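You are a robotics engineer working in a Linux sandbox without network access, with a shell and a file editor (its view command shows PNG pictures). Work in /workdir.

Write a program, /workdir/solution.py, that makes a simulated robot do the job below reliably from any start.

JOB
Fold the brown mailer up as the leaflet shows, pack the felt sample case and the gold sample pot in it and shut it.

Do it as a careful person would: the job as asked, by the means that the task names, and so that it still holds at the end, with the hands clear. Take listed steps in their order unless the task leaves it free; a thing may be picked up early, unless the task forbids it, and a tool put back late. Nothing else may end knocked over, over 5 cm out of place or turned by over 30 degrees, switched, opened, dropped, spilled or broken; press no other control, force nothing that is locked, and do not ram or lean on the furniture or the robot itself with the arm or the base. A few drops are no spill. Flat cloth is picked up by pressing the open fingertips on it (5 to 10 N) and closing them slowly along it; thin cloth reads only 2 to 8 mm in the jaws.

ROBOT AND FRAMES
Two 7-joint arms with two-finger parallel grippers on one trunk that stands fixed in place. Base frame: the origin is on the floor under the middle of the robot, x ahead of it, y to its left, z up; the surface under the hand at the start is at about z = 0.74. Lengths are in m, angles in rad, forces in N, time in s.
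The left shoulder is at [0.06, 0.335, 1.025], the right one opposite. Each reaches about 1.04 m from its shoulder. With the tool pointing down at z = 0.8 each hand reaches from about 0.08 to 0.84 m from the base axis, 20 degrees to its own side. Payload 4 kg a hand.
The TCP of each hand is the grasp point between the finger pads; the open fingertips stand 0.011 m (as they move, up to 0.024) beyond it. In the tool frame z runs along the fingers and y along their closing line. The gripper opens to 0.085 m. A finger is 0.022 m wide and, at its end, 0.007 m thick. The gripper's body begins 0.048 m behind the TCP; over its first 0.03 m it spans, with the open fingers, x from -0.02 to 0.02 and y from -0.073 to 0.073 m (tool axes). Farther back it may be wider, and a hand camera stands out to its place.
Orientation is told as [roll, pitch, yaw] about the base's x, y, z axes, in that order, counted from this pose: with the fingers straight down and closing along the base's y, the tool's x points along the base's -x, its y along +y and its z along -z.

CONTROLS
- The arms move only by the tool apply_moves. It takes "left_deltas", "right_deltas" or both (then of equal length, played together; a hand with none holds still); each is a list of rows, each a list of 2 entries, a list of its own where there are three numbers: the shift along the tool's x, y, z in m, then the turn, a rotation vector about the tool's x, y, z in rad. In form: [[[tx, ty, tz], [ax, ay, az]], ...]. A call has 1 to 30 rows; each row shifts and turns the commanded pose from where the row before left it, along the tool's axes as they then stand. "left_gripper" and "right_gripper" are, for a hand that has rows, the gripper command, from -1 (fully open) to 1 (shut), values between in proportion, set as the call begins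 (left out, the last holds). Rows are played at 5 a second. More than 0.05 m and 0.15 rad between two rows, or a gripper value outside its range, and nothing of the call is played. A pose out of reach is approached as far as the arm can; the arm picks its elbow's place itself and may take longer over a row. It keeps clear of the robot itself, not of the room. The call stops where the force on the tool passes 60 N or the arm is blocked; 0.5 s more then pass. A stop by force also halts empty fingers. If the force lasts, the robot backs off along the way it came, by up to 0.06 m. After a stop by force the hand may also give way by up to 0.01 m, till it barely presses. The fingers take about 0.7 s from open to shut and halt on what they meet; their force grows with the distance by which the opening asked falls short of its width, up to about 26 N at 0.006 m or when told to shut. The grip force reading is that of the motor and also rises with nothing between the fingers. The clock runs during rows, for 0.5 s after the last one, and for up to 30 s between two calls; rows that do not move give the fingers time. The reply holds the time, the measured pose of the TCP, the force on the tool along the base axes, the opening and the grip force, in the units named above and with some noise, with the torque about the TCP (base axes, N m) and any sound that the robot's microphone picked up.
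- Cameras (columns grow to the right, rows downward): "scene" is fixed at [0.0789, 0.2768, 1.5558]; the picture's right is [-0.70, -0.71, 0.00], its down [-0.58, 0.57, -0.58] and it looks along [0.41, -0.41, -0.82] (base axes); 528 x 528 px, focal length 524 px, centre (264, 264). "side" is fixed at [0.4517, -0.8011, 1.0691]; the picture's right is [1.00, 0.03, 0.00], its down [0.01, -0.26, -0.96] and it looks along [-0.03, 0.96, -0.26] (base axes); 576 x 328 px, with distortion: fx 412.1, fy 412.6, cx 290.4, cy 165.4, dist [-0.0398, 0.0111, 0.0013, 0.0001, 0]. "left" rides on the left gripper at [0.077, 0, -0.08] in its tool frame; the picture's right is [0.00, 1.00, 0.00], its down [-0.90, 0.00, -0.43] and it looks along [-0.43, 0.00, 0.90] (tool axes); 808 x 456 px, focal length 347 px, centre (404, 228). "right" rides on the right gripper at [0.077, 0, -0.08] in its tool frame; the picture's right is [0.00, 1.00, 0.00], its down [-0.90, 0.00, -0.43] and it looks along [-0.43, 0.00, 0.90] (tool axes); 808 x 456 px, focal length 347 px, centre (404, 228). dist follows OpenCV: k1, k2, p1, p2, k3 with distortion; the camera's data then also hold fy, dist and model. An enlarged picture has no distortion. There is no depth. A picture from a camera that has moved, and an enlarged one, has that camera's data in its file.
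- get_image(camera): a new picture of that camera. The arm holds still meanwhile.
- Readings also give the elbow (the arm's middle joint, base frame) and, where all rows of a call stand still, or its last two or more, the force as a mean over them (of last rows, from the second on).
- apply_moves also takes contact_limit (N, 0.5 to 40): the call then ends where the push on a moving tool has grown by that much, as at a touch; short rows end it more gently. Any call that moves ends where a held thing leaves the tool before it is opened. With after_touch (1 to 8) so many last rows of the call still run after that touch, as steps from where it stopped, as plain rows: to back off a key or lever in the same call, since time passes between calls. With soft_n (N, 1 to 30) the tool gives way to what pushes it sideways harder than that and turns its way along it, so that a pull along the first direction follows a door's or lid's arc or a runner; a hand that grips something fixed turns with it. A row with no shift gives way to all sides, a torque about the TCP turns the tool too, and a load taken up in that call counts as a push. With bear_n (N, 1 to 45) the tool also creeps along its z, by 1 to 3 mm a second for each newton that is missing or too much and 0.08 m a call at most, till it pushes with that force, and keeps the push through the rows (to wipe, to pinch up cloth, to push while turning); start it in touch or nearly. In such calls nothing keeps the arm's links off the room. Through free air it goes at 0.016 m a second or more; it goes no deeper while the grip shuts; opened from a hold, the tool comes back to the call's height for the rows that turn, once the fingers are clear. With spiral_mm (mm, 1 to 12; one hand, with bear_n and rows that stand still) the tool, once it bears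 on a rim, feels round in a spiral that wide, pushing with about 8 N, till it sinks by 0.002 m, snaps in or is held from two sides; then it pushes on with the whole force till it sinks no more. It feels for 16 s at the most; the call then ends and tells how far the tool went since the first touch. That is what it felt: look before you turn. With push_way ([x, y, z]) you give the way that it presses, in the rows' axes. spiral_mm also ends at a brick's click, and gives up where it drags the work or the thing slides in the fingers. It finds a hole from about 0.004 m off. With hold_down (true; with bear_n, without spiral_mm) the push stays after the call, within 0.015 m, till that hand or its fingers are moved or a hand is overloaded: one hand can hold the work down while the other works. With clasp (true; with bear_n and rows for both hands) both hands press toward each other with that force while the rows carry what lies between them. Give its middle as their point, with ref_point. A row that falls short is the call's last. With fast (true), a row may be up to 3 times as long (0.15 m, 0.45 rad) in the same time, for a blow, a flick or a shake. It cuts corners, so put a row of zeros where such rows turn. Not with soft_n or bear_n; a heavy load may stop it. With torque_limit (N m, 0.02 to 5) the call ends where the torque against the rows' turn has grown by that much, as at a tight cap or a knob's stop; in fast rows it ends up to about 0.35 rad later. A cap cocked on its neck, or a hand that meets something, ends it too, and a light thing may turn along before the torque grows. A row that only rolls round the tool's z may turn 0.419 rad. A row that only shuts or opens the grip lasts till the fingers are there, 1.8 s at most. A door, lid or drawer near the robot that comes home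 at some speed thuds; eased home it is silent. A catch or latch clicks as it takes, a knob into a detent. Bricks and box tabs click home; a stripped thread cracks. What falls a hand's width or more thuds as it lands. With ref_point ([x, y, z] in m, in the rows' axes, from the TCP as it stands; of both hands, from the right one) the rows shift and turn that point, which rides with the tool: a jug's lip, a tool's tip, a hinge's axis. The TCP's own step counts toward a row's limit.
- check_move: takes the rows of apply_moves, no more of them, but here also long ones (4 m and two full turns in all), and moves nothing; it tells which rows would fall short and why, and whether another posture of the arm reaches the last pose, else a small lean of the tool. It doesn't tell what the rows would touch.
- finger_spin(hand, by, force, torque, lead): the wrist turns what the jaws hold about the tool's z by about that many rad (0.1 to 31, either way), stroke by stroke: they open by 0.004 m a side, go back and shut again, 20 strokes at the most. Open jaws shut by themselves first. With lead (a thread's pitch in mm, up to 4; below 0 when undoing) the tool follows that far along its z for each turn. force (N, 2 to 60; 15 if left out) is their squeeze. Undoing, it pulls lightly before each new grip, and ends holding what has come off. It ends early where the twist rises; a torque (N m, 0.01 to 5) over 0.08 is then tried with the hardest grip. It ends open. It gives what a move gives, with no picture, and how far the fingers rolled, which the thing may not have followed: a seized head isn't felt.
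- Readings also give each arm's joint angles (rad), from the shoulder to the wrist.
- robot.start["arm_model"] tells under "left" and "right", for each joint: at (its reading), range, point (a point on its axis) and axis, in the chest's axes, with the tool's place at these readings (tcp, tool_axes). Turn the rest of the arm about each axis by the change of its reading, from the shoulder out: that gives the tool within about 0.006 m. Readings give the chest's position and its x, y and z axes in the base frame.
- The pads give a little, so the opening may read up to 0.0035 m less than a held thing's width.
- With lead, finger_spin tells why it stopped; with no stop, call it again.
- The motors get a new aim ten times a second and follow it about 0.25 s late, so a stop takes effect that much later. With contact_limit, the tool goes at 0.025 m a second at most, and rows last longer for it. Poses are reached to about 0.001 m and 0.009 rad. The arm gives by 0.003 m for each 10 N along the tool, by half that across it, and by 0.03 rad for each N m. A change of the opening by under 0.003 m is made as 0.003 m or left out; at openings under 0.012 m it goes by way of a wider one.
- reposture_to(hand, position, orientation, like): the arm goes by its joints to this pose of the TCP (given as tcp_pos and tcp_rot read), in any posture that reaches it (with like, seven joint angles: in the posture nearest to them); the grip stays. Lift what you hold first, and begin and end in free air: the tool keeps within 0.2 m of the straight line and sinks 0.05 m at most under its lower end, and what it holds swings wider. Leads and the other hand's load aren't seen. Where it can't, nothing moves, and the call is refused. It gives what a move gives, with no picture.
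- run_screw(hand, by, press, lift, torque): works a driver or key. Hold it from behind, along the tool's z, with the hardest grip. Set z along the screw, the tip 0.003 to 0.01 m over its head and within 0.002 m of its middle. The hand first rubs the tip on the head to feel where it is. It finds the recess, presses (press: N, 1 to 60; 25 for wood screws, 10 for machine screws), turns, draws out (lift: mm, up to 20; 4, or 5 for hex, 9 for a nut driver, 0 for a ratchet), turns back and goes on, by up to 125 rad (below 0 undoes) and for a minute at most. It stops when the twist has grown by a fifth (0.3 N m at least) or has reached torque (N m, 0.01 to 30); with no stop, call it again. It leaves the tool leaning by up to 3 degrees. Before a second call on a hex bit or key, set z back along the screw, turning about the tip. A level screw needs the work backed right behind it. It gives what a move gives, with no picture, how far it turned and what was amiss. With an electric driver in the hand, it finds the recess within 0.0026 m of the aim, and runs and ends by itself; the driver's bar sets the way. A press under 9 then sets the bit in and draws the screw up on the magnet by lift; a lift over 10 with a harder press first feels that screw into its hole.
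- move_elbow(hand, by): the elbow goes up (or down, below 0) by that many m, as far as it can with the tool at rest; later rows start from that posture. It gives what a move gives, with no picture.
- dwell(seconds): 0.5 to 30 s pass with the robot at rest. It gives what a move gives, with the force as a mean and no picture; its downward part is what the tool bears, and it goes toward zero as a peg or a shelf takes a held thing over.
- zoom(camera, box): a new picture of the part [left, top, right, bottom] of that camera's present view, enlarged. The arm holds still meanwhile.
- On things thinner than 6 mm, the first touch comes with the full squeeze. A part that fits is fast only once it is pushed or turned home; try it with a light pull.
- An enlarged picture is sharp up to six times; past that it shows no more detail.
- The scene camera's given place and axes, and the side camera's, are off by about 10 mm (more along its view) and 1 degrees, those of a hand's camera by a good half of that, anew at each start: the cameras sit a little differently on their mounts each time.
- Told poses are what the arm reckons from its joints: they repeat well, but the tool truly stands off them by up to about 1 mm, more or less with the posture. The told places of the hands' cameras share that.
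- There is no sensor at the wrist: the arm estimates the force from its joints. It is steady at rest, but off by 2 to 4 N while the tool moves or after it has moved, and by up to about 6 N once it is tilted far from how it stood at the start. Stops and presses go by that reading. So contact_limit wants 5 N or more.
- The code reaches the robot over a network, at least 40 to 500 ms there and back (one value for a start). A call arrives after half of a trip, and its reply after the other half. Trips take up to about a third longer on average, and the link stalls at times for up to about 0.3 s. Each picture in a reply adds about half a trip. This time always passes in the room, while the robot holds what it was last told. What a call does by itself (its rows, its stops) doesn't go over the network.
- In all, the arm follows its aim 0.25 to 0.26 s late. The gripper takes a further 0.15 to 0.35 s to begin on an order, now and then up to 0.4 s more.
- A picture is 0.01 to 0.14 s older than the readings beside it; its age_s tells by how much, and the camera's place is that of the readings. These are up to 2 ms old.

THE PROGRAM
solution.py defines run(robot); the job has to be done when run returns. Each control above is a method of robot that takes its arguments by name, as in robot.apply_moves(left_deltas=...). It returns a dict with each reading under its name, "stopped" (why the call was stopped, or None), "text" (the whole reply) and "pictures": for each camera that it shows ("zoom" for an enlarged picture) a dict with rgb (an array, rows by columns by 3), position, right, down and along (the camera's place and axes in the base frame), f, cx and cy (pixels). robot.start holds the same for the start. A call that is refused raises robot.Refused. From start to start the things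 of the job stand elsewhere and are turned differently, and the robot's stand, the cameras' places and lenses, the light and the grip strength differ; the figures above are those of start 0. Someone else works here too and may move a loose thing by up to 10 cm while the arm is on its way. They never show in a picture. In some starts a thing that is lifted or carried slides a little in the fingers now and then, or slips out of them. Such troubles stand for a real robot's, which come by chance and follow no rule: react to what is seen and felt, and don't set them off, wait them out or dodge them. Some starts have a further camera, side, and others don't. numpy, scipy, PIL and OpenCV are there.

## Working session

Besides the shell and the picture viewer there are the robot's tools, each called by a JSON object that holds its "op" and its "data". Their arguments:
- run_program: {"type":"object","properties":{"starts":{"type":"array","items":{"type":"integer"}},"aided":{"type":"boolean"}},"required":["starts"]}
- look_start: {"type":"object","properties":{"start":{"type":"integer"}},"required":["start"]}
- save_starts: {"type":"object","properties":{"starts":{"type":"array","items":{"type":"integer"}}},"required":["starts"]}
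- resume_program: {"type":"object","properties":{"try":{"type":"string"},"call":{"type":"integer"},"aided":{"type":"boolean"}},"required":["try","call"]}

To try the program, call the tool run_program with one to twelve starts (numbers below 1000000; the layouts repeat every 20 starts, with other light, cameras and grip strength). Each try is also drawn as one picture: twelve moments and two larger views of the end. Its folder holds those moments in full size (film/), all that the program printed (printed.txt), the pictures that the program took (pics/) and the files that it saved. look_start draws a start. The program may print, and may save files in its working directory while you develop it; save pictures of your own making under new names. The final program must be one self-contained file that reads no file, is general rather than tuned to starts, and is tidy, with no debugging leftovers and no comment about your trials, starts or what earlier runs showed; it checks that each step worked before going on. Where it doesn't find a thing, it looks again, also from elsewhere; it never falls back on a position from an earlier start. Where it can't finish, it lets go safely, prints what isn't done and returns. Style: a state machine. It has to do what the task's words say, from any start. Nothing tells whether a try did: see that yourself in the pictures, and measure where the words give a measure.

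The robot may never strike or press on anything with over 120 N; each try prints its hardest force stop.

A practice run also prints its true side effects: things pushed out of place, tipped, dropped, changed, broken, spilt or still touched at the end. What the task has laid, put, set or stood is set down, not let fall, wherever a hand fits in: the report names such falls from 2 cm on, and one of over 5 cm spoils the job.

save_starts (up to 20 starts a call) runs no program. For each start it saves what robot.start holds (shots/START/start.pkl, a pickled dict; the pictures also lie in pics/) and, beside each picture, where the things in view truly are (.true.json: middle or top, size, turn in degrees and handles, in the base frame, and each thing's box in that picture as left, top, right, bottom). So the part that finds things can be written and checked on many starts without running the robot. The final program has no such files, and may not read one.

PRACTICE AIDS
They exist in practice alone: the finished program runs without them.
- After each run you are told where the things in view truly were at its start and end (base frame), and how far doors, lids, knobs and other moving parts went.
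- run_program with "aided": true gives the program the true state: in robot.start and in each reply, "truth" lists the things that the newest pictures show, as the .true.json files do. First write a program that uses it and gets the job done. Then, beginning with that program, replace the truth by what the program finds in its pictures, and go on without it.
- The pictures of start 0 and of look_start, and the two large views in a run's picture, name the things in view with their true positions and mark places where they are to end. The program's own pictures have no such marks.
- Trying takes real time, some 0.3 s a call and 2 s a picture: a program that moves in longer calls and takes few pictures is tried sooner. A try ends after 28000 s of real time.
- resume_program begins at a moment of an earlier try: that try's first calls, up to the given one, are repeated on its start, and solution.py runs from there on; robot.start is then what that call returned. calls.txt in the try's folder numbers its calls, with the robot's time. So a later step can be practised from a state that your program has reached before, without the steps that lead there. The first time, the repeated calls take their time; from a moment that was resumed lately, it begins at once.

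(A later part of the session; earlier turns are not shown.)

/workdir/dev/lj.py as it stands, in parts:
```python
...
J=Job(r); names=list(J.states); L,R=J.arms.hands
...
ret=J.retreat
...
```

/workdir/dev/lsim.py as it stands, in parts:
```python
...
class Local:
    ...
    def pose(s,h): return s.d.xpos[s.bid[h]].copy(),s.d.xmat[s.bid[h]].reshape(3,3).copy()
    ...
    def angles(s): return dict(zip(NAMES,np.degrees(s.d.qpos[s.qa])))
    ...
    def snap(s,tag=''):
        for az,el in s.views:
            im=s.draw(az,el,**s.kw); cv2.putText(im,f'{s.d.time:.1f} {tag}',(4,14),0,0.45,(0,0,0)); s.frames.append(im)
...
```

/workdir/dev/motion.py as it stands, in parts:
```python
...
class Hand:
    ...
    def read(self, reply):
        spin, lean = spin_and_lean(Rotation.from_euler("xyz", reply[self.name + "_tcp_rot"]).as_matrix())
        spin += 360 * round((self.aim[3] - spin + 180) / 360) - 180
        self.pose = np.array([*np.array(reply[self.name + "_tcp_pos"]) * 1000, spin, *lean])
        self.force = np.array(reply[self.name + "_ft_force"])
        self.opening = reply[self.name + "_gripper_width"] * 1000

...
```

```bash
        self.arms.move({hand: [front(*way) for way in ((88, 134), (76, 124), (57, 124), (45, 122), (33, 112), (25, 104))]}, step=8)
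        self.note("closing")
        stop = self.arms.other(hand)
        self.arms.press_to(hand, front(25, 104) + (stop.pose - stop.aim) * [1, 1, 0, 0, 0, 0], 14)
        self.note("bent")
        more = hand.aim - front(25, 104)
        self.arms.move({hand: [front(*way) + more for way in ((17, 104, -4), (9, 104, -8), (3, 105, -12))]}, step=6)
        self.note("closing")
        self.arms.move({hand: [rear(12, 76)] * 2}, {hand: OPEN})
        self.arms.move({hand: [rear(8, 68), rear(4, 60)]}, step=4)
        self.note("pressed")
        self.arms.move({hand: [rear(4, 66), rear(4, 75)]}, step=3)
        self.arms.travel({hand: rear(4, 130)})
        self.arms.travel({stop: [self.at(stop, at, BACK, lean) for at, lean in (((40, 100, 55), (50, 12)), ((170, 100, 70), (45, 10)), ((190, 20, 130), (20, 0)))]})

    def press_lid(self, hand):
        """Presses the lid's front edge home."""
        def pose(z):
            return self.at(hand, (0, -36, z), OUTWARD, width=0)
        self.arms.travel({hand: [pose(130), pose(85)]}, {hand: 0})
        self.arms.move({hand: pose(59)}, step=3, contact_limit=14)
        self.note("home")
        self.arms.travel({hand: [pose(70), pose(130)]}, step=15)
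''')
s=open(f).read(); open(f,'w').write(s[:s.index("WING_PUSH, TUCK_BACK")])
sub(f,"GRIP_Z = 5\n","PUSHES = 9.5, 12, 14.5                                    # how far a pad is pushed into a flap's edge\nOVERSHOOT = np.array([0.25, 0.25, 0.5])\n")
m='dev/motion.py'
sub(m,'''class Hand:''','''def table_frame(pose):
    return Frame(pose[0], pose[1], TABLE, pose[2])


def square_frame(x, y):
    """A frame whose x axis points to the robot's right and whose y axis points away from it."""
    return Frame(x, y, TABLE, -90)


class Hand:''')
sub(m,'''    def spun(self, frame, spin):
        pose = self.aim.copy()
        pose[3] = self.place(frame, (0, 0, 0), spin)[3]
        return pose
''','''    def spin_in(self, frame):
        spin = self.aim[3] - frame.yaw
        return spin if self.side > 0 else -180 - spin

    def tip_in(self, frame):
        return frame.local(self.aim[:3] + tip_length(self.width) * tool_axes(self.aim)[:, 2]) * [self.side, 1, 1]

    def pinches(self):
        return self.width == 0 and self.opening > 1.3
''')
sub(m,"OPEN = 85.0\n","TABLE, OPEN = 740.0, 85.0\n")
sub(m,'''        count = max(len(path) for path in paths.values())''','''        count = max((len(path) for path in paths.values()), default=0)''')
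s='dev/sight.py'
sub(s,"TABLE, CARD_STEP, DARK = 740.0, 0.205, 0.9","CARD_STEP, DARK = 0.205, 0.9")
sub(s,"    frame = Frame(pose[0], pose[1], TABLE, pose[2])\n    return [frame.world(corners) for","    frame = table_frame(pose)\n    return [frame.world(corners) for")
sub(s,"        self.matches = matches\n","")
sub(s,"        self.margin = margin\n","")
sub(s,"first, second = Frame(np.clip(foot - 325, 325, 370), y, TABLE, -90), Frame(np.clip(foot - 220, 420, 460), y, TABLE, -90)","first, second = square_frame(np.clip(foot - 325, 325, 370), y), square_frame(np.clip(foot - 220, 420, 460), y)")
sub(s,"        poses = [mailer + t * (first.pose - mailer) for t in np.linspace(0, 1.1, 12)]\n","        poses = [mailer + (first.pose - mailer) * [shift, shift, t] for t in np.linspace(0, 1.1, 12) for shift in (t, min(1, 2 * t))]\n")
sub(s,"box(-120, 120, -135, 0):","box(-120, 120, -135, 0), box(-205, 205, 0, 330):")
sub(s,'''class Fit:''','''def cover(views, pose, angles):
    """How many more pixels of card than of table lie within the mailer's outline."""
    solids = solids_at(pose, angles)
    return sum(float(view.evidence[view.silhouette(solids) > 0].sum()) for view in views)


def gauge(views, pose, angles, unsure):
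    """Tries each unsure crease through its swing. Where the pictures don't tell, it stays as expected."""
    expected, angles = angles, dict(angles)
    for name in list(unsure) * min(len(unsure), 2):
        guess = expected.get(name, 0)
        angles[name] = max((guess, *range(*SWINGS.get(name.split()[-1], (0, 111)), 10)),
                           key=lambda a: cover(views, pose, {**angles, name: a}) - 5 * abs(a - guess))
    return angles


class Fit:''')
sub(s,"WORK_Y, SHOULDER","SWINGS = {\"ear\": (-50, 91), \"lid\": (-20, 91), \"outer\": (0, 91)}\nWORK_Y, SHOULDER")
E
cat > dev/job.py <<'E'


# ---------------------------------------------------------------- the job

class Item:
    """A thing to pack: how to find it, its width in the fingers, and its place and the hand's spin in the tray."""

    def __init__(self, name, find, width, radius, spot, spin):
        self.name, self.find, self.width, self.radius, self.spot, self.spin = name, find, width, radius, spot, spin
        self.round = radius == width / 2
        self.pose, self.hand = None, None


GRIP_Z = 5                       # of the fingertips over a thing's underside
WAYPOINT = 228, -45              # beside the tray, where a hand can roll freely
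LOOKOUTS = (((150, -20, 265), FRONT, (10, -5)), ((165, 20, 265), BACK, (15, -12)), ((180, 30, 265), OUTWARD, (0, 0)),
            ((260, 150, 265), BACK, (0, 0)), ((280, -40, 265), BACK, (-5, -15)))
HAND_BALLS = [(82, 0, 112, 20), (60, 30, 165, 25), (60, -30, 165, 25), (-44, 0, 115, 18), (0, 0, 140, 40),
              (0, 62, 60, 16), (0, -62, 60, 16), (0, 58, 95, 16), (0, -58, 95, 16)]
FINISHED_SIDE = {"outer": 90, "top": 88, "inner": 92, "front ear": 90, "back ear": 90}


class Job:
    """The state machine. Each state looks first, does what is left of its step and checks the result."""

    def __init__(self, robot):
        self.robot, self.arms = robot, Arms(robot)
        self.folder, (self.left, self.right) = Folder(self.arms), self.arms.hands
        self.cameras = {hand: Camera() for hand in self.arms.hands}
        self.case = Item("felt sample case", find_case, 42, 36, (27, 0), -110)
        self.pot = Item("gold sample pot", find_pot, 44, 22, (37, 0), -142)
        self.angles, self.latched, self.carrying = {}, set(), None
        self.chart = self.first = self.second = None
        left, right = self.arms.hands
        self.states = {  # state: (what it does, the state to go on from after trouble)
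            "find the things": (self.survey, None),
            "make room": (self.make_room, None),
            "square the blank": (lambda: self.shift(self.first), None),
            "loosen the front wall": (self.loosen_front, "square the blank"),
            "raise the back wall": (self.raise_back, None),
            "move the blank to the work place": (lambda: self.shift(self.second), None),
            "raise the front wall": (self.raise_front, None),
            "fold the right ears in": (lambda: self.fold_ears(right), "raise the front wall"),
            "roll the right wall in": (lambda: self.fold_side(right), "raise the front wall"),
            "fold the left ears in": (lambda: self.fold_ears(left), None),
            "roll the left wall in": (lambda: self.fold_side(left), "fold the left ears in"),
            "pack the felt sample case": (lambda: self.pack(self.case), None),
            "pack the gold sample pot": (lambda: self.pack(self.pot), "pack the felt sample case"),
            "fold the right wing in": (lambda: self.fold_wing(right), None),
            "fold the left wing in": (lambda: self.fold_wing(left), None),
            "bend the tuck flap": (self.bend_tuck, None),
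            "shut the lid": (self.shut, "fold the right wing in")}

    def run(self):
        names, troubles = list(self.states), {}
        state = names[0]
        while state is not None:
            action, fallback = self.states[state]
            try:
                action()
                state = (names + [None])[names.index(state) + 1]
            except (Trouble, self.robot.Refused) as trouble:
                print(f"Trouble at '{state}': {trouble}")
                troubles[state] = troubles.get(state, 0) + 1
                self.retreat()
                if troubles[state] > 3:
                    print("Not done:", ", ".join(names[names.index(state):]) + ".")
                    return
                state = fallback or state
        print("Done: the mailer is folded, packed and shut.")

    # -- looking

    def look(self, *hands):
        return [View(self.robot.get_image(camera=hand.name)["pictures"][hand.name], self.cameras[hand])
                for hand in hands or self.arms.hands]

    def look_from(self, frame, lookout):
        self.arms.travel({hand: hand.place(frame, *lookout, width=OPEN) for hand in self.arms.hands}, dict.fromkeys(self.arms.hands, OPEN))
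        return self.look()

    def track(self, views, unsure):
        """Fits the mailer to these pictures; tells whether the fit is sound."""
        last, fits = self.folder.frame.pose, []
        for pose in last, search(views, self.angles, last, (120, 120, 36)):
            angles = gauge(views, pose, self.angles, unsure)
            loose = {name: 1.5 if name.split()[0] in self.latched and "wing" not in name else 5 for name in angles if angles[name]}
            fits.append(Fit(views, pose, angles, loose))
            if fits[0].sound and fits[0].bare < 0.01:
                break
        fit = max(fits, key=lambda fit: cover(views, fit.pose, fit.angles))
        if fit.sound:
            self.folder.frame, self.angles = table_frame(fit.pose), fit.angles
        return fit.sound

    def locate(self, *unsure):
        """Finds the mailer and the angles of these creases, from elsewhere if need be."""
        if self.track(self.look(), unsure):
            return
        if self.folder.holder or self.folder.clamper or self.carrying:
            raise Trouble("the mailer is not as expected")
        self.rise()
        frame, views = square_frame(*self.folder.frame.pose[:2]), []
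        for lookout in LOOKOUTS[1:]:
            views += self.look_from(frame, lookout)
            if self.track(views, unsure) or self.track(views, [name for name in PANELS if self.angles.get(name) or name in unsure]):
                raise Trouble("the mailer had to be looked for")
        raise Trouble("the mailer is not in sight")

    def spot(self, item, views):
        """Takes a thing's pose from the nearest picture that shows it; tells whether one did."""
        finds = [(np.linalg.norm(view.position - [*pose[:2], TABLE]), view, pose) for view in views if (pose := item.find(view)) is not None]
        if finds:
            _, view, item.pose = min(finds, key=lambda find: find[0])
            if self.in_tray(item) and (pose := item.find(view, CARD)) is not None:
                item.pose = pose
        return bool(finds)

    def seek(self, item):
        self.rise()
        frame = square_frame(*self.folder.frame.pose[:2])
        if not any(self.spot(item, self.look_from(frame, LOOKOUTS[k])) for k in (4, 3, 1, 2, 0)):
            raise Trouble(f"the {item.name} is not in sight")

    def in_tray(self, item):
        return bool(self.latched) and (abs(self.folder.frame.local([*item.pose[:2], TABLE])[:2]) < (HALF_X, HALF_Y)).all()

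    # -- getting ready and getting out

    def ready(self, spins, *unsure):
        """Parks the hands, finds the mailer and, if it has strayed, brings it back to the work place."""
        self.folder.park(spins)
        self.locate(*unsure)
        if self.angles.get("back", 0) > 70 and self.strayed(self.second, 35, 10) and not self.folder.holder:
            self.shift(self.second)
            self.folder.park(spins)
            self.locate()

    def strayed(self, goal, distance, angle):
        miss = self.folder.frame.pose - goal.pose
        return np.hypot(*miss[:2]) > distance or abs(miss[2]) > angle

    def expect(self, what, least):
        """Checks that these creases stand at these angles at least."""
        self.locate(*least)
        if any(self.angles[name] < angle for name, angle in least.items()):
            raise Trouble(f"{what} did not stay")

    def rise(self):
        """Takes both hands straight up, over the lid's height, and out to their sides."""
        frame = square_frame(*self.folder.frame.pose[:2])
        self.arms.travel({hand: hand.shifted(z=max(0, 255 - hand.tip_in(frame)[2])) for hand in self.arms.hands})
        for hand in self.arms.hands:
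            spin = np.clip(hand.spin_in(frame), OUTWARD, FRONT)
            self.arms.travel({hand: hand.place(frame, (150 if spin > -135 else 200, -50, 255), spin)})

    def retreat(self):
        """Sets down what is carried, lets go of the mailer and takes the hands clear."""
        self.folder.holder = self.folder.clamper = None
        for step in self.set_down, *(lambda hand=hand: self.let_go(hand) for hand in self.arms.hands), self.rise:
            try:
                step()
            except (Trouble, self.robot.Refused) as trouble:
                print("Trouble in letting go:", trouble)

    def let_go(self, hand):
        hand.aim = hand.pose.copy()
        if hand.opening > 1.3 and hand.width < 30:
            self.arms.move({hand: [hand.aim] * 2}, {hand: 30})
        if hand.tip_in(self.folder.frame)[2] < 230:
            self.arms.travel({hand: hand.drawn_back(50)}, step=20)

    def set_down(self):
        """Lowers a carried thing till it touches, and lets go of it."""
        if self.carrying:
            item, self.carrying = self.carrying, None
            hand = item.hand
            self.arms.move({hand: hand.shifted(z=GRIP_Z - 6 - hand.tip_in(self.folder.frame)[2])}, step=3, contact_limit=6)
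            self.arms.move({hand: [hand.aim] * 3}, {hand: item.width + 8})
            self.arms.travel({hand: hand.shifted(z=25)}, step=15)

    # -- the blank

    def survey(self):
        frame = square_frame(430, np.clip((self.left.pose[1] + self.right.pose[1]) / 2, -50, 40))
        self.folder.frame, views = frame, self.look()
        self.arms.raise_elbow()
        for count, lookout in enumerate(LOOKOUTS):
            views += self.look_from(frame, lookout)
            if count == 1:
                self.arms.tuck_elbow()
            if count >= 2:
                for camera in self.cameras.values():
                    camera.learn_card([view for view in views if view.camera is camera])
                for view in views:
                    view.forget()
                fit = Fit(views, search(views[-6:], {}, (450, 20, -90), (160, 240, 180)), {}, {}, list(self.cameras.values()))
                if fit.sound and all([self.spot(item, views) for item in (self.case, self.pot)]):
                    self.folder.frame = table_frame(fit.pose)
                    self.chart = Chart(views, fit.pose, [self.case.pose, self.pot.pose])
                    self.first, self.second = self.chart.places()
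                    return
        raise Trouble("the mailer, the case and the pot are not all in sight")

    def make_room(self):
        """Sets aside what lies where the blank will go."""
        swept = self.chart.swept(self.folder.frame.pose, self.first, self.second)
        for item, other in (self.pot, self.case), (self.case, self.pot):
            if swept[self.chart.index(item.pose[:2])] < item.radius + 10:
                hand = self.pick(item, self.second)
                goal = self.chart.parking(swept, item.pose, item.radius, other.pose, hand)
                self.arms.travel({hand: hand.shifted(*(goal - item.pose[:2]))}, step=20)
                self.check_grip(item)
                self.set_down()
                self.arms.travel({hand: hand.shifted(z=90)}, {hand: 76})
                item.pose[:2] = goal
                self.spot(item, self.look(hand))
                self.rise()

    def shift(self, goal):
        """Brings the mailer to this place."""
        for _ in range(7):
            if self.latched:
                self.folder.park(dict.fromkeys(self.arms.hands, BACK))
            elif self.right.tip_in(self.folder.frame)[2] > 200 or self.angles.get("back", 0) > 20:
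                self.park_square()
            self.locate()
            if not self.strayed(goal, 15, 4):
                return
            if self.latched:
                self.folder.carry(self.right, goal)
            elif self.angles.get("back", 0) > 20:
                self.folder.slide(goal, [((-180, -15), (180, -15))])
            else:
                self.folder.slide(goal, [((-120, 10), (120, 10)), ((0, -85), (0, 155))])
        raise Trouble("the mailer does not get to its place")

    def park_square(self):
        frame, self.folder.frame = self.folder.frame, square_frame(*self.folder.frame.pose[:2])
        try:
            self.folder.park(dict.fromkeys(self.arms.hands, OUTWARD))
        finally:
            self.folder.frame = frame

    def hold_flat(self):
        if not self.folder.holder:
            self.ready(dict.fromkeys(self.arms.hands, OUTWARD))
            if self.strayed(self.first, 25, 8):
                self.shift(self.first)
                self.ready(dict.fromkeys(self.arms.hands, OUTWARD))
        self.folder.hold(self.left, (5, 80), OUTWARD, (20, 0), OPEN)
        self.locate()

    def loosen_front(self):
        self.hold_flat()
        for push in PUSHES:
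            self.folder.loosen_front(self.right, push)
            self.angles["front"] = 20
            self.ready({self.right: OUTWARD}, "front")
            if self.angles["front"] > 14:
                return
        raise Trouble("the front wall does not come off the table")

    def raise_back(self):
        if not self.folder.holder:
            self.ready(dict.fromkeys(self.arms.hands, OUTWARD), "back", "tuck")
        if self.angles.get("back", 0) < 40:
            self.hold_flat()
            self.folder.swing_lid(self.right, self.left)
            self.angles.update(back=58, tuck=5, lid=1)
            self.expect("the lid", {"back": 40})
        self.folder.hold_side(self.left)
        self.folder.back_wall(self.right)
        self.angles.update({"back": 89, "left back ear": -37, "right back ear": -37})
        self.expect("the back wall", {"back": 76})

    def raise_front(self):
        self.ready({self.right: OUTWARD, self.left: FRONT}, "front")
        if self.angles["front"] < 76:
            self.folder.hold_base(self.left, (50, 21), (14, -17))
            self.locate()
            self.folder.front_wall(self.right)
            self.angles.update({"front": 91, "left front ear": -43, "right front ear": -43})
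            self.folder.park({self.right: OUTWARD})
            self.expect("the front wall", {"front": 76})

    def hold_for(self, hand, spin, *unsure):
        """Has the other hand hold the base down, while this one waits beside the mailer."""
        holder = self.arms.other(hand)
        if self.folder.holder is not holder:
            self.ready({hand: spin, holder: FRONT}, *unsure)
        self.folder.hold_base(holder)
        self.ready({hand: spin}, *unsure)

    def fold_ears(self, hand):
        back, front = hand.name + " back ear", hand.name + " front ear"
        self.hold_for(hand, OUTWARD, back, front)
        if self.angles[back] < 45:
            self.folder.back_ear(hand)
            self.angles[back] = 68
        if self.angles[front] < 45:
            self.folder.front_ear(hand)
            self.angles[front] = 74
        self.folder.park({hand: BACK})
        self.expect("an ear", {back: 40, front: 40})

    def fold_side(self, hand):
        outer, top, inner = (f"{hand.name} {name}" for name in ("outer", "top", "inner"))
        self.hold_for(hand, BACK, outer, top, inner)
        if self.angles[top] < 25:
            self.folder.raise_side(hand)
            self.angles.update({outer: 25, top: 37, inner: 11})
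        self.folder.roll_side(hand)
        clicked = self.folder.seat_tabs(hand, self.arms.other(hand))
        self.angles.update({f"{hand.name} {name}": angle for name, angle in FINISHED_SIDE.items()}, back=88, front=88)
        if not clicked:
            raise Trouble("the tabs did not click")
        self.latched.add(hand.name)

    # -- the things

    def over(self, item, spin, z, width=None):
        """The pose of the item's hand over it. The hand leans a little toward its camera."""
        lean = turn([0, 0, spin - FRONT])[:2, :2] @ [0, -6]
        return item.hand.place(square_frame(*item.pose[:2]), (0, 0, z), spin, lean, width=item.width)

    def grip_spin(self, item, opening, liked):
        """The hand's spin, of those that fit the thing, that keeps clearest of all around it."""
        other = self.pot if item is self.case else self.case
        solids = solids_at(self.folder.frame.pose, self.angles)
        around = np.array([a + t * (b - a) for solid in solids for a in solid[::2] for b in solid[1::2] for t in np.linspace(0, 1, 9)])
        around = np.vstack([around[around[:, 2] > TABLE + 6], [(*(other.pose[:2] + other.radius * np.array([cos(a), sin(a)])), TABLE + 12) for a in range(0, 360, 20)]])
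        balls = np.array(HAND_BALLS + [(0, k * (opening / 2 + 5), z, 10) for k in (1, -1) for z in (5, 20, 35)])

        def cost(spin):
            pose = self.over(item, spin, GRIP_Z)
            points = pose[:3] + (balls[:, :3] * [1, 1, -1] + [0, 0, 15]) @ tool_axes(pose).T
            gaps = np.linalg.norm(points[:, None] - around, axis=2).min(1) - balls[:, 3]
            rooms = self.chart.room_at(points) - balls[:, 3]
            return 0.05 * abs(spin - liked) + np.clip(8 - gaps, 0, None).sum() + 0.1 * np.clip(8 - rooms, 0, 40).sum()
        along = item.hand.side * item.pose[2] + 90
        return min(range(-390, -99, 15) if item.round else [s for s in along + 180 * np.arange(-4, 3) if -400 < s < -95], key=cost)

    def route(self, item, frame, spin, z):
        """From beside the tray to a thing, round the tray's walls and lid."""
        x, y = (frame.local([*item.pose[:2], TABLE]) * [item.hand.side, 1, 1])[:2]
        corners = [] if self.in_tray(item) or not self.latched else [WAYPOINT, (max(x, WAYPOINT[0]), y)]
        end = self.over(item, spin, z)
        return [np.r_[item.hand.place(frame, (*corner, 0), spin)[:2], end[2:]] for corner in corners] + [end]

    def pick(self, item, frame):
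        """Looks at a thing from above till it lies where it was seen, grips it and lifts it a little."""
        for _ in range(4):
            inside = self.in_tray(item)
            hand = item.hand = item.hand if inside and item.hand else self.left if item.pose[1] > frame.origin[1] else self.right
            floor, opening = (CARD, item.width + 14) if inside else (0, 76)
            spin, seen = self.grip_spin(item, opening, item.spin if inside else INWARD), item.pose.copy()
            path = self.route(item, frame, spin, 110)
            if np.linalg.norm((path[-1] - hand.aim)[:3]) < 110:
                path = path[-1:]
            self.arms.travel({hand: [np.r_[path[0][:2], max(hand.aim[2], path[0][2]), hand.aim[3:]]] + path}, {hand: 76})
            if not self.spot(item, self.look(hand)):
                self.seek(item)
                continue
            turned = 0 if item.round else abs((item.pose[2] - seen[2] + 90) % 180 - 90)
            if np.linalg.norm((item.pose - seen)[:2]) < 5 and turned < 4:
                break
        else:
            raise Trouble(f"the {item.name} does not lie still in sight")
        spin += 0 if item.round else hand.side * ((item.pose[2] - seen[2] + 90) % 180 - 90)
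        self.arms.travel({hand: self.over(item, spin, 70 if inside else 36)}, {hand: opening})
        if not self.arms.move({hand: self.over(item, spin, floor + GRIP_Z)}, step=5, contact_limit=8):
            raise Trouble(f"the fingers meet something beside the {item.name}")
        self.arms.move({hand: [hand.aim] * 4}, {hand: 0})
        self.carrying = item
        self.arms.move({hand: hand.shifted(z=9)}, step=5)
        self.check_grip(item)
        self.folder.note("picked")
        return hand

    def check_grip(self, item):
        if abs(item.hand.opening - item.width) > 4:
            self.carrying = item if item.hand.opening > 8 else None
            raise Trouble(f"the {item.name} is not in the fingers")

    def packed(self, item):
        """Tells whether a thing lies at its place in the tray, or near it."""
        if not self.in_tray(item) or item.hand is None:
            return False
        x, y, _ = self.folder.frame.local([*item.pose[:2], TABLE])
        return abs(x * item.hand.side - item.spot[0]) < 10 and abs(y - item.spot[1]) < 10

    def pack(self, item):
        self.ready(dict.fromkeys(self.arms.hands, BACK))
        self.spot(item, self.look())
        if self.packed(item):
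            return
        hand = self.pick(item, self.folder.frame)
        lean = turn([0, 0, item.spin - FRONT])[:2, :2] @ [0, -6]

        def pose(x, y, z):
            return self.folder.at(hand, (x, y, z), item.spin, lean, width=item.width)
        if not self.in_tray(item):
            spin = hand.spin_in(square_frame(0, 0))
            self.arms.travel({hand: self.route(item, self.folder.frame, spin, 26)[::-1] + [pose(*WAYPOINT, 26)]}, step=25)
            self.check_grip(item)
            self.locate()
            self.arms.travel({hand: [pose(205, -25, 35), pose(160, -15, 84), pose(*item.spot, 84)]}, step=30)
            self.check_grip(item)
        self.arms.move({hand: pose(*item.spot, CARD + GRIP_Z + 10)}, step=20)
        self.set_down()
        self.arms.travel({hand: pose(*item.spot, 85)}, step=20)
        self.arms.travel({hand: pose(*item.spot, 120)}, {hand: 76})
        item.pose[:2] = hand.pose[:2]
        if not (self.spot(item, self.look(hand)) and self.packed(item)):
            raise Trouble(f"the {item.name} does not lie at its place")

    # -- the lid

    def fold_wing(self, hand):
        wing, holder = hand.name + " wing", self.arms.other(hand)
        self.ready(dict.fromkeys(self.arms.hands, BACK), wing, "lid")
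        if self.angles[wing] < 78:
            self.folder.clamp(holder)
            self.folder.fold_wing(hand)
            self.angles[wing] = 92
            self.folder.park(dict.fromkeys(self.arms.hands, BACK))
            self.expect("the wing", {wing: 78})

    def bend_tuck(self):
        self.ready({self.left: BACK, self.right: OUTWARD}, "tuck", "lid")
        if self.angles["tuck"] < 30:
            self.folder.clamp(self.left)
            self.folder.fold_tuck(self.right)
            self.angles.update(tuck=45, lid=-8)
            self.folder.park({self.left: BACK})
            self.expect("the tuck flap", {"tuck": 30})

    def shut(self):
        self.folder.back_stop(self.left)
        self.locate()
        self.folder.shut_lid(self.right)
        self.angles.update(lid=86, tuck=93, back=90)
        self.ready(dict.fromkeys(self.arms.hands, OUTWARD), "lid")
        if self.angles["lid"] > 65:
            self.folder.press_lid(self.right)
            self.angles["lid"] = 89
            self.folder.park({self.right: OUTWARD})
        self.expect("the lid", {"lid": 80})


def run(robot):
    Job(robot).run()
E
python - <<'E'
def sub(fn,a,b):
    s=open(fn).read(); assert s.count(a)==1,(fn,a,s.count(a)); open(fn,'w').write(s.replace(a,b))
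s='/workdir/dev/sight.py'
sub(s,'''        self.bare = np.sum(seen < -0.5) / max(np.sum(abs(seen) > 0.5), 1)
''','''        self.bare = np.sum(seen < -0.5) / max(np.sum(abs(seen) > 0.5), 1)
        self.sound = self.points > 60 and self.bare < 0.04 and self.doubt.max() < 1.5
''')
sub(s,'''    def eye(self, mount=None):''','''    def forget(self):
        """Drops what was worked out from the card's colour."""
        for name in "card", "evidence":
            vars(self).pop(name, None)

    def eye(self, mount=None):''')
s='/workdir/dev/lsim.py'
sub(s,"    views=[(35,30)]; kw={}",'''    def get_image(s,camera):
        m,d=s.m,s.d; W,H,f=808,456,347.; p,R=s.pose(camera); o=p+R@[.077,0,-.08]; V=np.array([[0,1,0],[-.9025,0,-.4307],[-.4307,0,.9025]])@R.T
        if not hasattr(s,'hull'): s.draw(0,0)
        X,Y=np.meshgrid((np.arange(W,dtype='f')+.5-404)/f,(np.arange(H,dtype='f')+.5-228)/f); rays=np.dstack([X,Y,X*0+1])@V.astype('f')
        zb=np.where(rays[...,2]<-.01,(ZT-o[2])/np.minimum(rays[...,2],-.01),9).astype('f'); g=o+rays*zb[...,None]
        img=np.empty((H,W,3),'f'); img[:]=(170,165,155); img[(g[...,0]<.2)|(g[...,0]>.95)|(abs(g[...,1])>.65)]=(40,44,60); img[(g[...,0]>.68)&(g[...,0]<.76)&(abs(g[...,1]+.05)<.11)]=(215,225,250)
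        def face(q,n,col):
            c=[]
            for a,b in zip(q,np.roll(q,-1,0)):
                if a[2]>.01: c.append(a)
                if (a[2]>.01)!=(b[2]>.01): c.append(a+(b-a)*(.01-a[2])/(b[2]-a[2]))
            if len(c)<3: return
            c=np.array(c); poly=cv2.convexHull(np.clip((c[:,:2]/c[:,2:]*f+[403.5,227.5])*16,-4e5,4e5).astype('i')); x,y,w,h=cv2.boundingRect(poly//16); x0,y0,x1,y1=max(x,0),max(y,0),min(x+w+1,W),min(y+h+1,H)
            if x1<=x0 or y1<=y0: return
            k=np.zeros((y1-y0,x1-x0),np.uint8); cv2.fillConvexPoly(k,poly-np.array([x0*16,y0*16],'i'),1,8,4)
            with np.errstate(all='ignore'): z=np.clip(n@q[0]/(n[0]*X[y0:y1,x0:x1]+n[1]*Y[y0:y1,x0:x1]+n[2]),c[:,2].min(),c[:,2].max())
            ok=(k>0)&(z<zb[y0:y1,x0:x1]+2e-4); zb[y0:y1,x0:x1][ok]=z[ok]; img[y0:y1,x0:x1][ok]=col
        for g,(p,faces) in s.hull.items():
            nm=s.gname[g]
            if nm in(camera+'_cam',camera+'_strut',camera+'_bump',camera+'_body'): continue
            R=V@d.geom_xmat[g].reshape(3,3); t=V@(d.geom_xpos[g]-o); q=p@R.T+t
            col=np.array((25,25,28) if nm.startswith(('left_','right_')) else (200,40,40) if nm=='pot' else (230,232,235) if nm=='case' else (190,160,130))
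            for n,i in faces:
                n=R@n
                if n@q[i[0]]>0: continue
                c=q[i]; u=c[0]-c.mean(0); w=np.cross(n,u); c=c[np.argsort(np.arctan2((c-c.mean(0))@w,(c-c.mean(0))@u))]
                face(c,n,col*(.85+.15*(V.T@n)[2]))
            if nm=='case': face(np.array([(x,y+.007,.009) for x,y in rect(-.0237,.0237,-.009,.009)])@R.T+t,R[:,2],(235,200,90))
        return dict(stopped=None,text='',pictures={camera:dict(rgb=img.astype('uint8'),position=o,right=V[0],down=V[1],along=V[2],f=f,cx=404.,cy=228.)})
    views=[(35,30)]; kw={}''')
E
cat > dev/lj.py <<'E'
"""local run of the job: lj.py layout [first state index] [last]"""
import sys,os,pickle,time,json,glob; sys.path.insert(0,'dev')
from lsim import *
for _f in('motion','fold','sight','job'): exec(compile(open(f'dev/{_f}.py').read(),f'dev/{_f}.py','exec'))
OVERSHOOT[:]=.05,.05,.1
def rep(r,tag):
    c,yaw,t=r.boxpose()
    print(f'{tag:10s} t{r.d.time:.0f}',(c[:2]*1000).round().astype(int),round(yaw),' '.join(f'{k}{a:.0f}' for k,a in r.angles().items() if abs(a)>2),'|',' '.join(f"{k.replace('right_','R').replace('left_','L')}={f:.0f}" for k,f in r.log.items() if f>0.2 and '_pad' not in k),*[f'!{k}={v:.0f}' for k,v in r.kin.items()],flush=True); r.log={}; r.kin={}
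n=int(sys.argv[1]); a=int(sys.argv[2]) if len(sys.argv)>2 else 0; b=int(sys.argv[3]) if len(sys.argv)>3 else 99
tp=np.load('dev/true_poses.npy')[n]; r=Local((tp[0],tp[1],np.degrees(tp[2])))
T={t['name']:t for f in glob.glob(f'shots/{n}/pics/*.true.json') for t in json.load(open(f))['things']}
for k,t in(('case',T['felt sample case']),('pot',T['gold sample pot'])): r.d.joint(k).qpos[:]=[*t['centre'][:2],.7486,cos(t['yaw']/2),0,0,sin(t['yaw']/2)]
mujoco.mj_forward(r.m,r.d); r.views=[(40,30)]; r.kw=dict(scale=800,at=(0,20,90))
J=Job(r); names=list(J.states); L,R=J.arms.hands
def dump(i):
    F=J.folder; nm=lambda h:h and h.name
    pickle.dump((r.state(),[vars(h) for h in(L,R)],[vars(J.cameras[h]) for h in(L,R)],J.angles,J.latched,J.chart,J.first,J.second,F.frame,nm(F.holder),F.held,nm(F.clamper),[(t.pose,nm(t.hand)) for t in(J.case,J.pot)]),open(f'/tmp/j{n}_{i}.pk','wb'))
if a:
    F=J.folder; st,hs,cs,J.angles,J.latched,J.chart,J.first,J.second,F.frame,ho,F.held,cl,its=pickle.load(open(f'/tmp/j{n}_{a}.pk','rb')); r.restore(st); J.arms.take(r.start); H={None:None,'left':L,'right':R}
    for h,v,c in zip((L,R),hs,cs): vars(h).update(v); vars(J.cameras[h]).update(c)
    F.holder,F.clamper=H[ho],H[cl]
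    for t,(p,h) in zip((J.case,J.pot),its): t.pose,t.hand=p,H[h]
track=J.track
def tr(views,unsure):
    ok=track(views,unsure); c,yaw,_=r.boxpose(); e=J.folder.frame.pose-[c[0]*1000,c[1]*1000,yaw]
    if not ok or abs(e).max()>1.5 or unsure: print('    see',ok,e.round(1),{k:round(J.angles.get(k,0)) for k in unsure})
    if not ok: Image.fromarray(np.vstack([v.rgb for v in views[-2:]])).save('m0.png')
    return ok
J.track=tr; J.folder.note=lambda t:rep(r,'  '+t) if os.environ.get('V') else None
def wrap(i,act):
    def go():
        if i>b: raise SystemExit
        dump(i); act(); rep(r,f'{i} '+names[i][-14:]); r.snap(str(i))
    return go
J.states={k:(wrap(i,v[0]),v[1] if v[1] in names[a:] else None) for i,(k,v) in enumerate(J.states.items()) if i>=a}
ret=J.retreat
def retreat(): rep(r,'TROUBLE'); r.snap('trouble'); ret()
J.retreat=retreat
try: J.run()
finally:
    if r.frames: r.sheet(cols=5)
E
time python dev/lj.py 14 2>&1 | bash /tmp/flt
```

```text
0 ind the things t14 [466 -18] -97  | 
1 make room t33 [466 -18] -97  | 
2 uare the blank t49 [357 -55] -91  | 
    see True [-0.  0.  0.] {'front': 27}
3 the front wall t67 [358 -56] -91 front27 | 
    see True [0.2 0.1 0. ] {'back': 62}
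    see True [ 0.2  0.  -0. ] {'back': 84}
4  the back wall t114 [357 -57] -92 front28 back85 tuck-2 rbe-45 lbe-45 | 
5 the work place t130 [459 -55] -90 front28 back83 tuck-2 rbe-45 lbe-45 | 
    see True [0.  0.2 0.1] {'front': 27}
    see True [ 0.2 -0.1 -0. ] {'front': 88}
6 the front wall t155 [460 -55] -90 front88 back83 tuck-2 rfe-45 rbe-45 lfe-45 lbe-45 | Rback1:front=3
    see True [-0.1  0.   0. ] {'right back ear': -45, 'right front ear': -44}
    see True [ 0.  -0.3  0. ] {'right back ear': 73, 'right front ear': 74}
7  right ears in t182 [459 -55] -90 front83 back85 tuck-2 rfe75 rbe69 lfe-45 lbe-44 | Rcoup0:rwing=0 Rback0:rbe=5 Rfoll0:rfe=1 Rback1:rfe=2 Rfoll1:rfe=3 Rknuckle1:rfe=3
    see True [ 0.  -0.3  0. ] {'right outer': 0, 'right top': 0, 'right inner': 0}
8  right wall in t238 [466 -55] -90 front85 back85 tuck-2 lfe-44 lbe-44 | Rknuckle1:rin=3 Rknuckle0:rin=1 CLICK=1 Lback0:rtop=23
    see True [-0.7 -0.2 -0.2] {'left back ear': -44, 'left front ear': -44}
    see True [-0.4  0.2 -0. ] {'left back ear': -44, 'left front ear': -43}
    see True [-0.3  0.1 -0.1] {'left back ear': 74, 'left front ear': 75}
9 e left ears in t275 [466 -55] -90 front81 back86 tuck-2 lfe73 lbe70 | Rcoup1:rtop=3 Lback1:lbe=1 Lfoll1:lfe=1 Lknuckle0:lfe=2 Lback0:lfe=2 Lfoll0:lfe=4 !Lmiss=143
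    see True [-0.3  0.1 -0. ] {'left outer': 0, 'left top': 0, 'left inner': 0}
10 e left wall in t331 [460 -55] -90 front83 back85 tuck-2 | Lknuckle0:lin=2 Lknuckle1:lin=1 Lback0:lin=0 CLICK=1 !Lelb=352
11 lt sample case t374 [477 -47] -81 front84 back85 tuck-2 |  !Lelb=596 !Lq7=175 !Lmiss=602 !Lq6=117 !Lmin=61
    see False [-7.4 -3.7 -4.2] {}
    see False [-9.3 -5.3 -5.5] {}
    see False [-9.3 -5.3 -5.5] {'front': 84, 'back': 83, 'lid': 9, 'tuck': -1, 'right front ear': 90, 'right back ear': 90, 'right outer': 88, 'right top': 88, 'right inner': 92, 'left front ear': 90, 'left back ear': 90, 'left outer': 92, 'left top': 88, 'left inner': 92}
    see False [-10.7  -6.5  -6.4] {}
    see False [-10.7  -6.5  -6.4] {'front': 84, 'back': 83, 'lid': 9, 'tuck': -1, 'right front ear': 90, 'right back ear': 90, 'right outer': 88, 'right top': 88, 'right inner': 92, 'left front ear': 90, 'left back ear': 90, 'left outer': 92, 'left top': 88, 'left inner': 92}
    see False [-11.9  -7.5  -7.2] {}
    see False [-11.9  -7.5  -7.2] {'front': 84, 'back': 83, 'lid': 9, 'tuck': -1, 'right front ear': 90, 'right back ear': 90, 'right outer': 88, 'right top': 88, 'right inner': 92, 'left front ear': 90, 'left back ear': 90, 'left outer': 92, 'left top': 88, 'left inner': 92}
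    see False [-12.5  -8.   -7.6] {}
    see False [-12.5  -8.   -7.6] {'front': 84, 'back': 83, 'lid': 9, 'tuck': -1, 'right front ear': 90, 'right back ear': 90, 'right outer': 88, 'right top': 88, 'right inner': 92, 'left front ear': 90, 'left back ear': 90, 'left outer': 92, 'left top': 88, 'left inner': 92}
Trouble at 'pack the gold sample pot': the mailer is not in sight
TROUBLE    t395 [485 -40] -76 front84 back85 tuck-2 |  !Lmiss=586 !Lq7=170 !Lelb=366
    see False [-14.1  -9.5  -8.6] {}
    see False [-15.8 -11.2  -9.8] {}
    see False [-15.8 -11.2  -9.8] {'front': 84, 'back': 83, 'lid': 9, 'tuck': -1, 'right front ear': 90, 'right back ear': 90, 'right outer': 88, 'right top': 88, 'right inner': 92, 'left front ear': 90, 'left back ear': 90, 'left outer': 92, 'left top': 88, 'left inner': 92}
    see False [-17.1 -12.5 -10.7] {}
    see False [-17.1 -12.5 -10.7] {'front': 84, 'back': 83, 'lid': 9, 'tuck': -1, 'right front ear': 90, 'right back ear': 90, 'right outer': 88, 'right top': 88, 'right inner': 92, 'left front ear': 90, 'left back ear': 90, 'left outer': 92, 'left top': 88, 'left inner': 92}
    see False [-18.3 -13.6 -11.5] {}
    see False [-18.3 -13.6 -11.5] {'front': 84, 'back': 83, 'lid': 9, 'tuck': -1, 'right front ear': 90, 'right back ear': 90, 'right outer': 88, 'right top': 88, 'right inner': 92, 'left front ear': 90, 'left back ear': 90, 'left outer': 92, 'left top': 88, 'left inner': 92}
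    see False [-18.8 -14.2 -11.9] {}
    see False [-18.8 -14.2 -11.9] {'front': 84, 'back': 83, 'lid': 9, 'tuck': -1, 'right front ear': 90, 'right back ear': 90, 'right outer': 88, 'right top': 88, 'right inner': 92, 'left front ear': 90, 'left back ear': 90, 'left outer': 92, 'left top': 88, 'left inner': 92}
Trouble at 'pack the felt sample case': the mailer is not in sight
TROUBLE    t412 [492 -34] -71 front84 back85 tuck-2 | 
    see False [-20.3 -15.8 -13. ] {}
Trouble at 'pack the felt sample case': the mailer had to be looked for
TROUBLE    t421 [495 -30] -69 front84 back85 tuck-2 | 
    see False [-0.9 -1.9 -1. ] {}
Trouble at 'pack the felt sample case': the mailer had to be looked for
TROUBLE    t432 [498 -26] -66 front85 back85 tuck-2 |  !Lelb=385
    see False [-0.7 -2.  -1. ] {}
Trouble at 'pack the felt sample case': the mailer had to be looked for
TROUBLE    t442 [501 -22] -64 front85 back85 tuck-2 | 
Not done: pack the felt sample case, pack the gold sample pot, fold the right wing in, fold the left wing in, bend the tuck flap, shut the lid.
real	3m53.139s
user	4m12.168s
sys	0m0.486s
```

```bash
cd /workdir; python - <<'E'
def sub(fn,a,b):
    s=open(fn).read(); assert s.count(a)==1,(fn,a,s.count(a)); open(fn,'w').write(s.replace(a,b))
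sub('dev/lj.py',"track=J.track\n","""track=J.track; _F=Fit
def Fit(*a):
    f=_F(*a)
    if not f.sound: print('      unsound',f.pose.round(1),f.points,'err %.2f bare %.3f'%(f.error,f.bare),f.doubt.round(1))
    return f
""")
sub('dev/lj.py',"{k:round(J.angles.get(k,0)) for k in unsure})","[round(J.angles.get(k,0)) for k in unsure])")
sub('dev/lj.py',"r.snap('trouble'); ret()","r.snap('trouble'); ret(); os.environ.get('X') and sys.exit()")
E
X=1 V=1 python dev/lj.py 14 11 2>&1 | bash /tmp/flt | head -20
```

```text
      unsound [499.9 -24.3 -64.9] 318 err 0.69 bare 0.046 [0.2 0.1 0.1]
      unsound [499.9 -24.3 -64.9] 322 err 0.69 bare 0.046 [0.2 0.1 0.1]
    see False [-0.7 -2.  -1. ] []
Trouble at 'pack the felt sample case': the mailer had to be looked for
TROUBLE    t442 [501 -22] -64 front85 back85 tuck-2 | 
```

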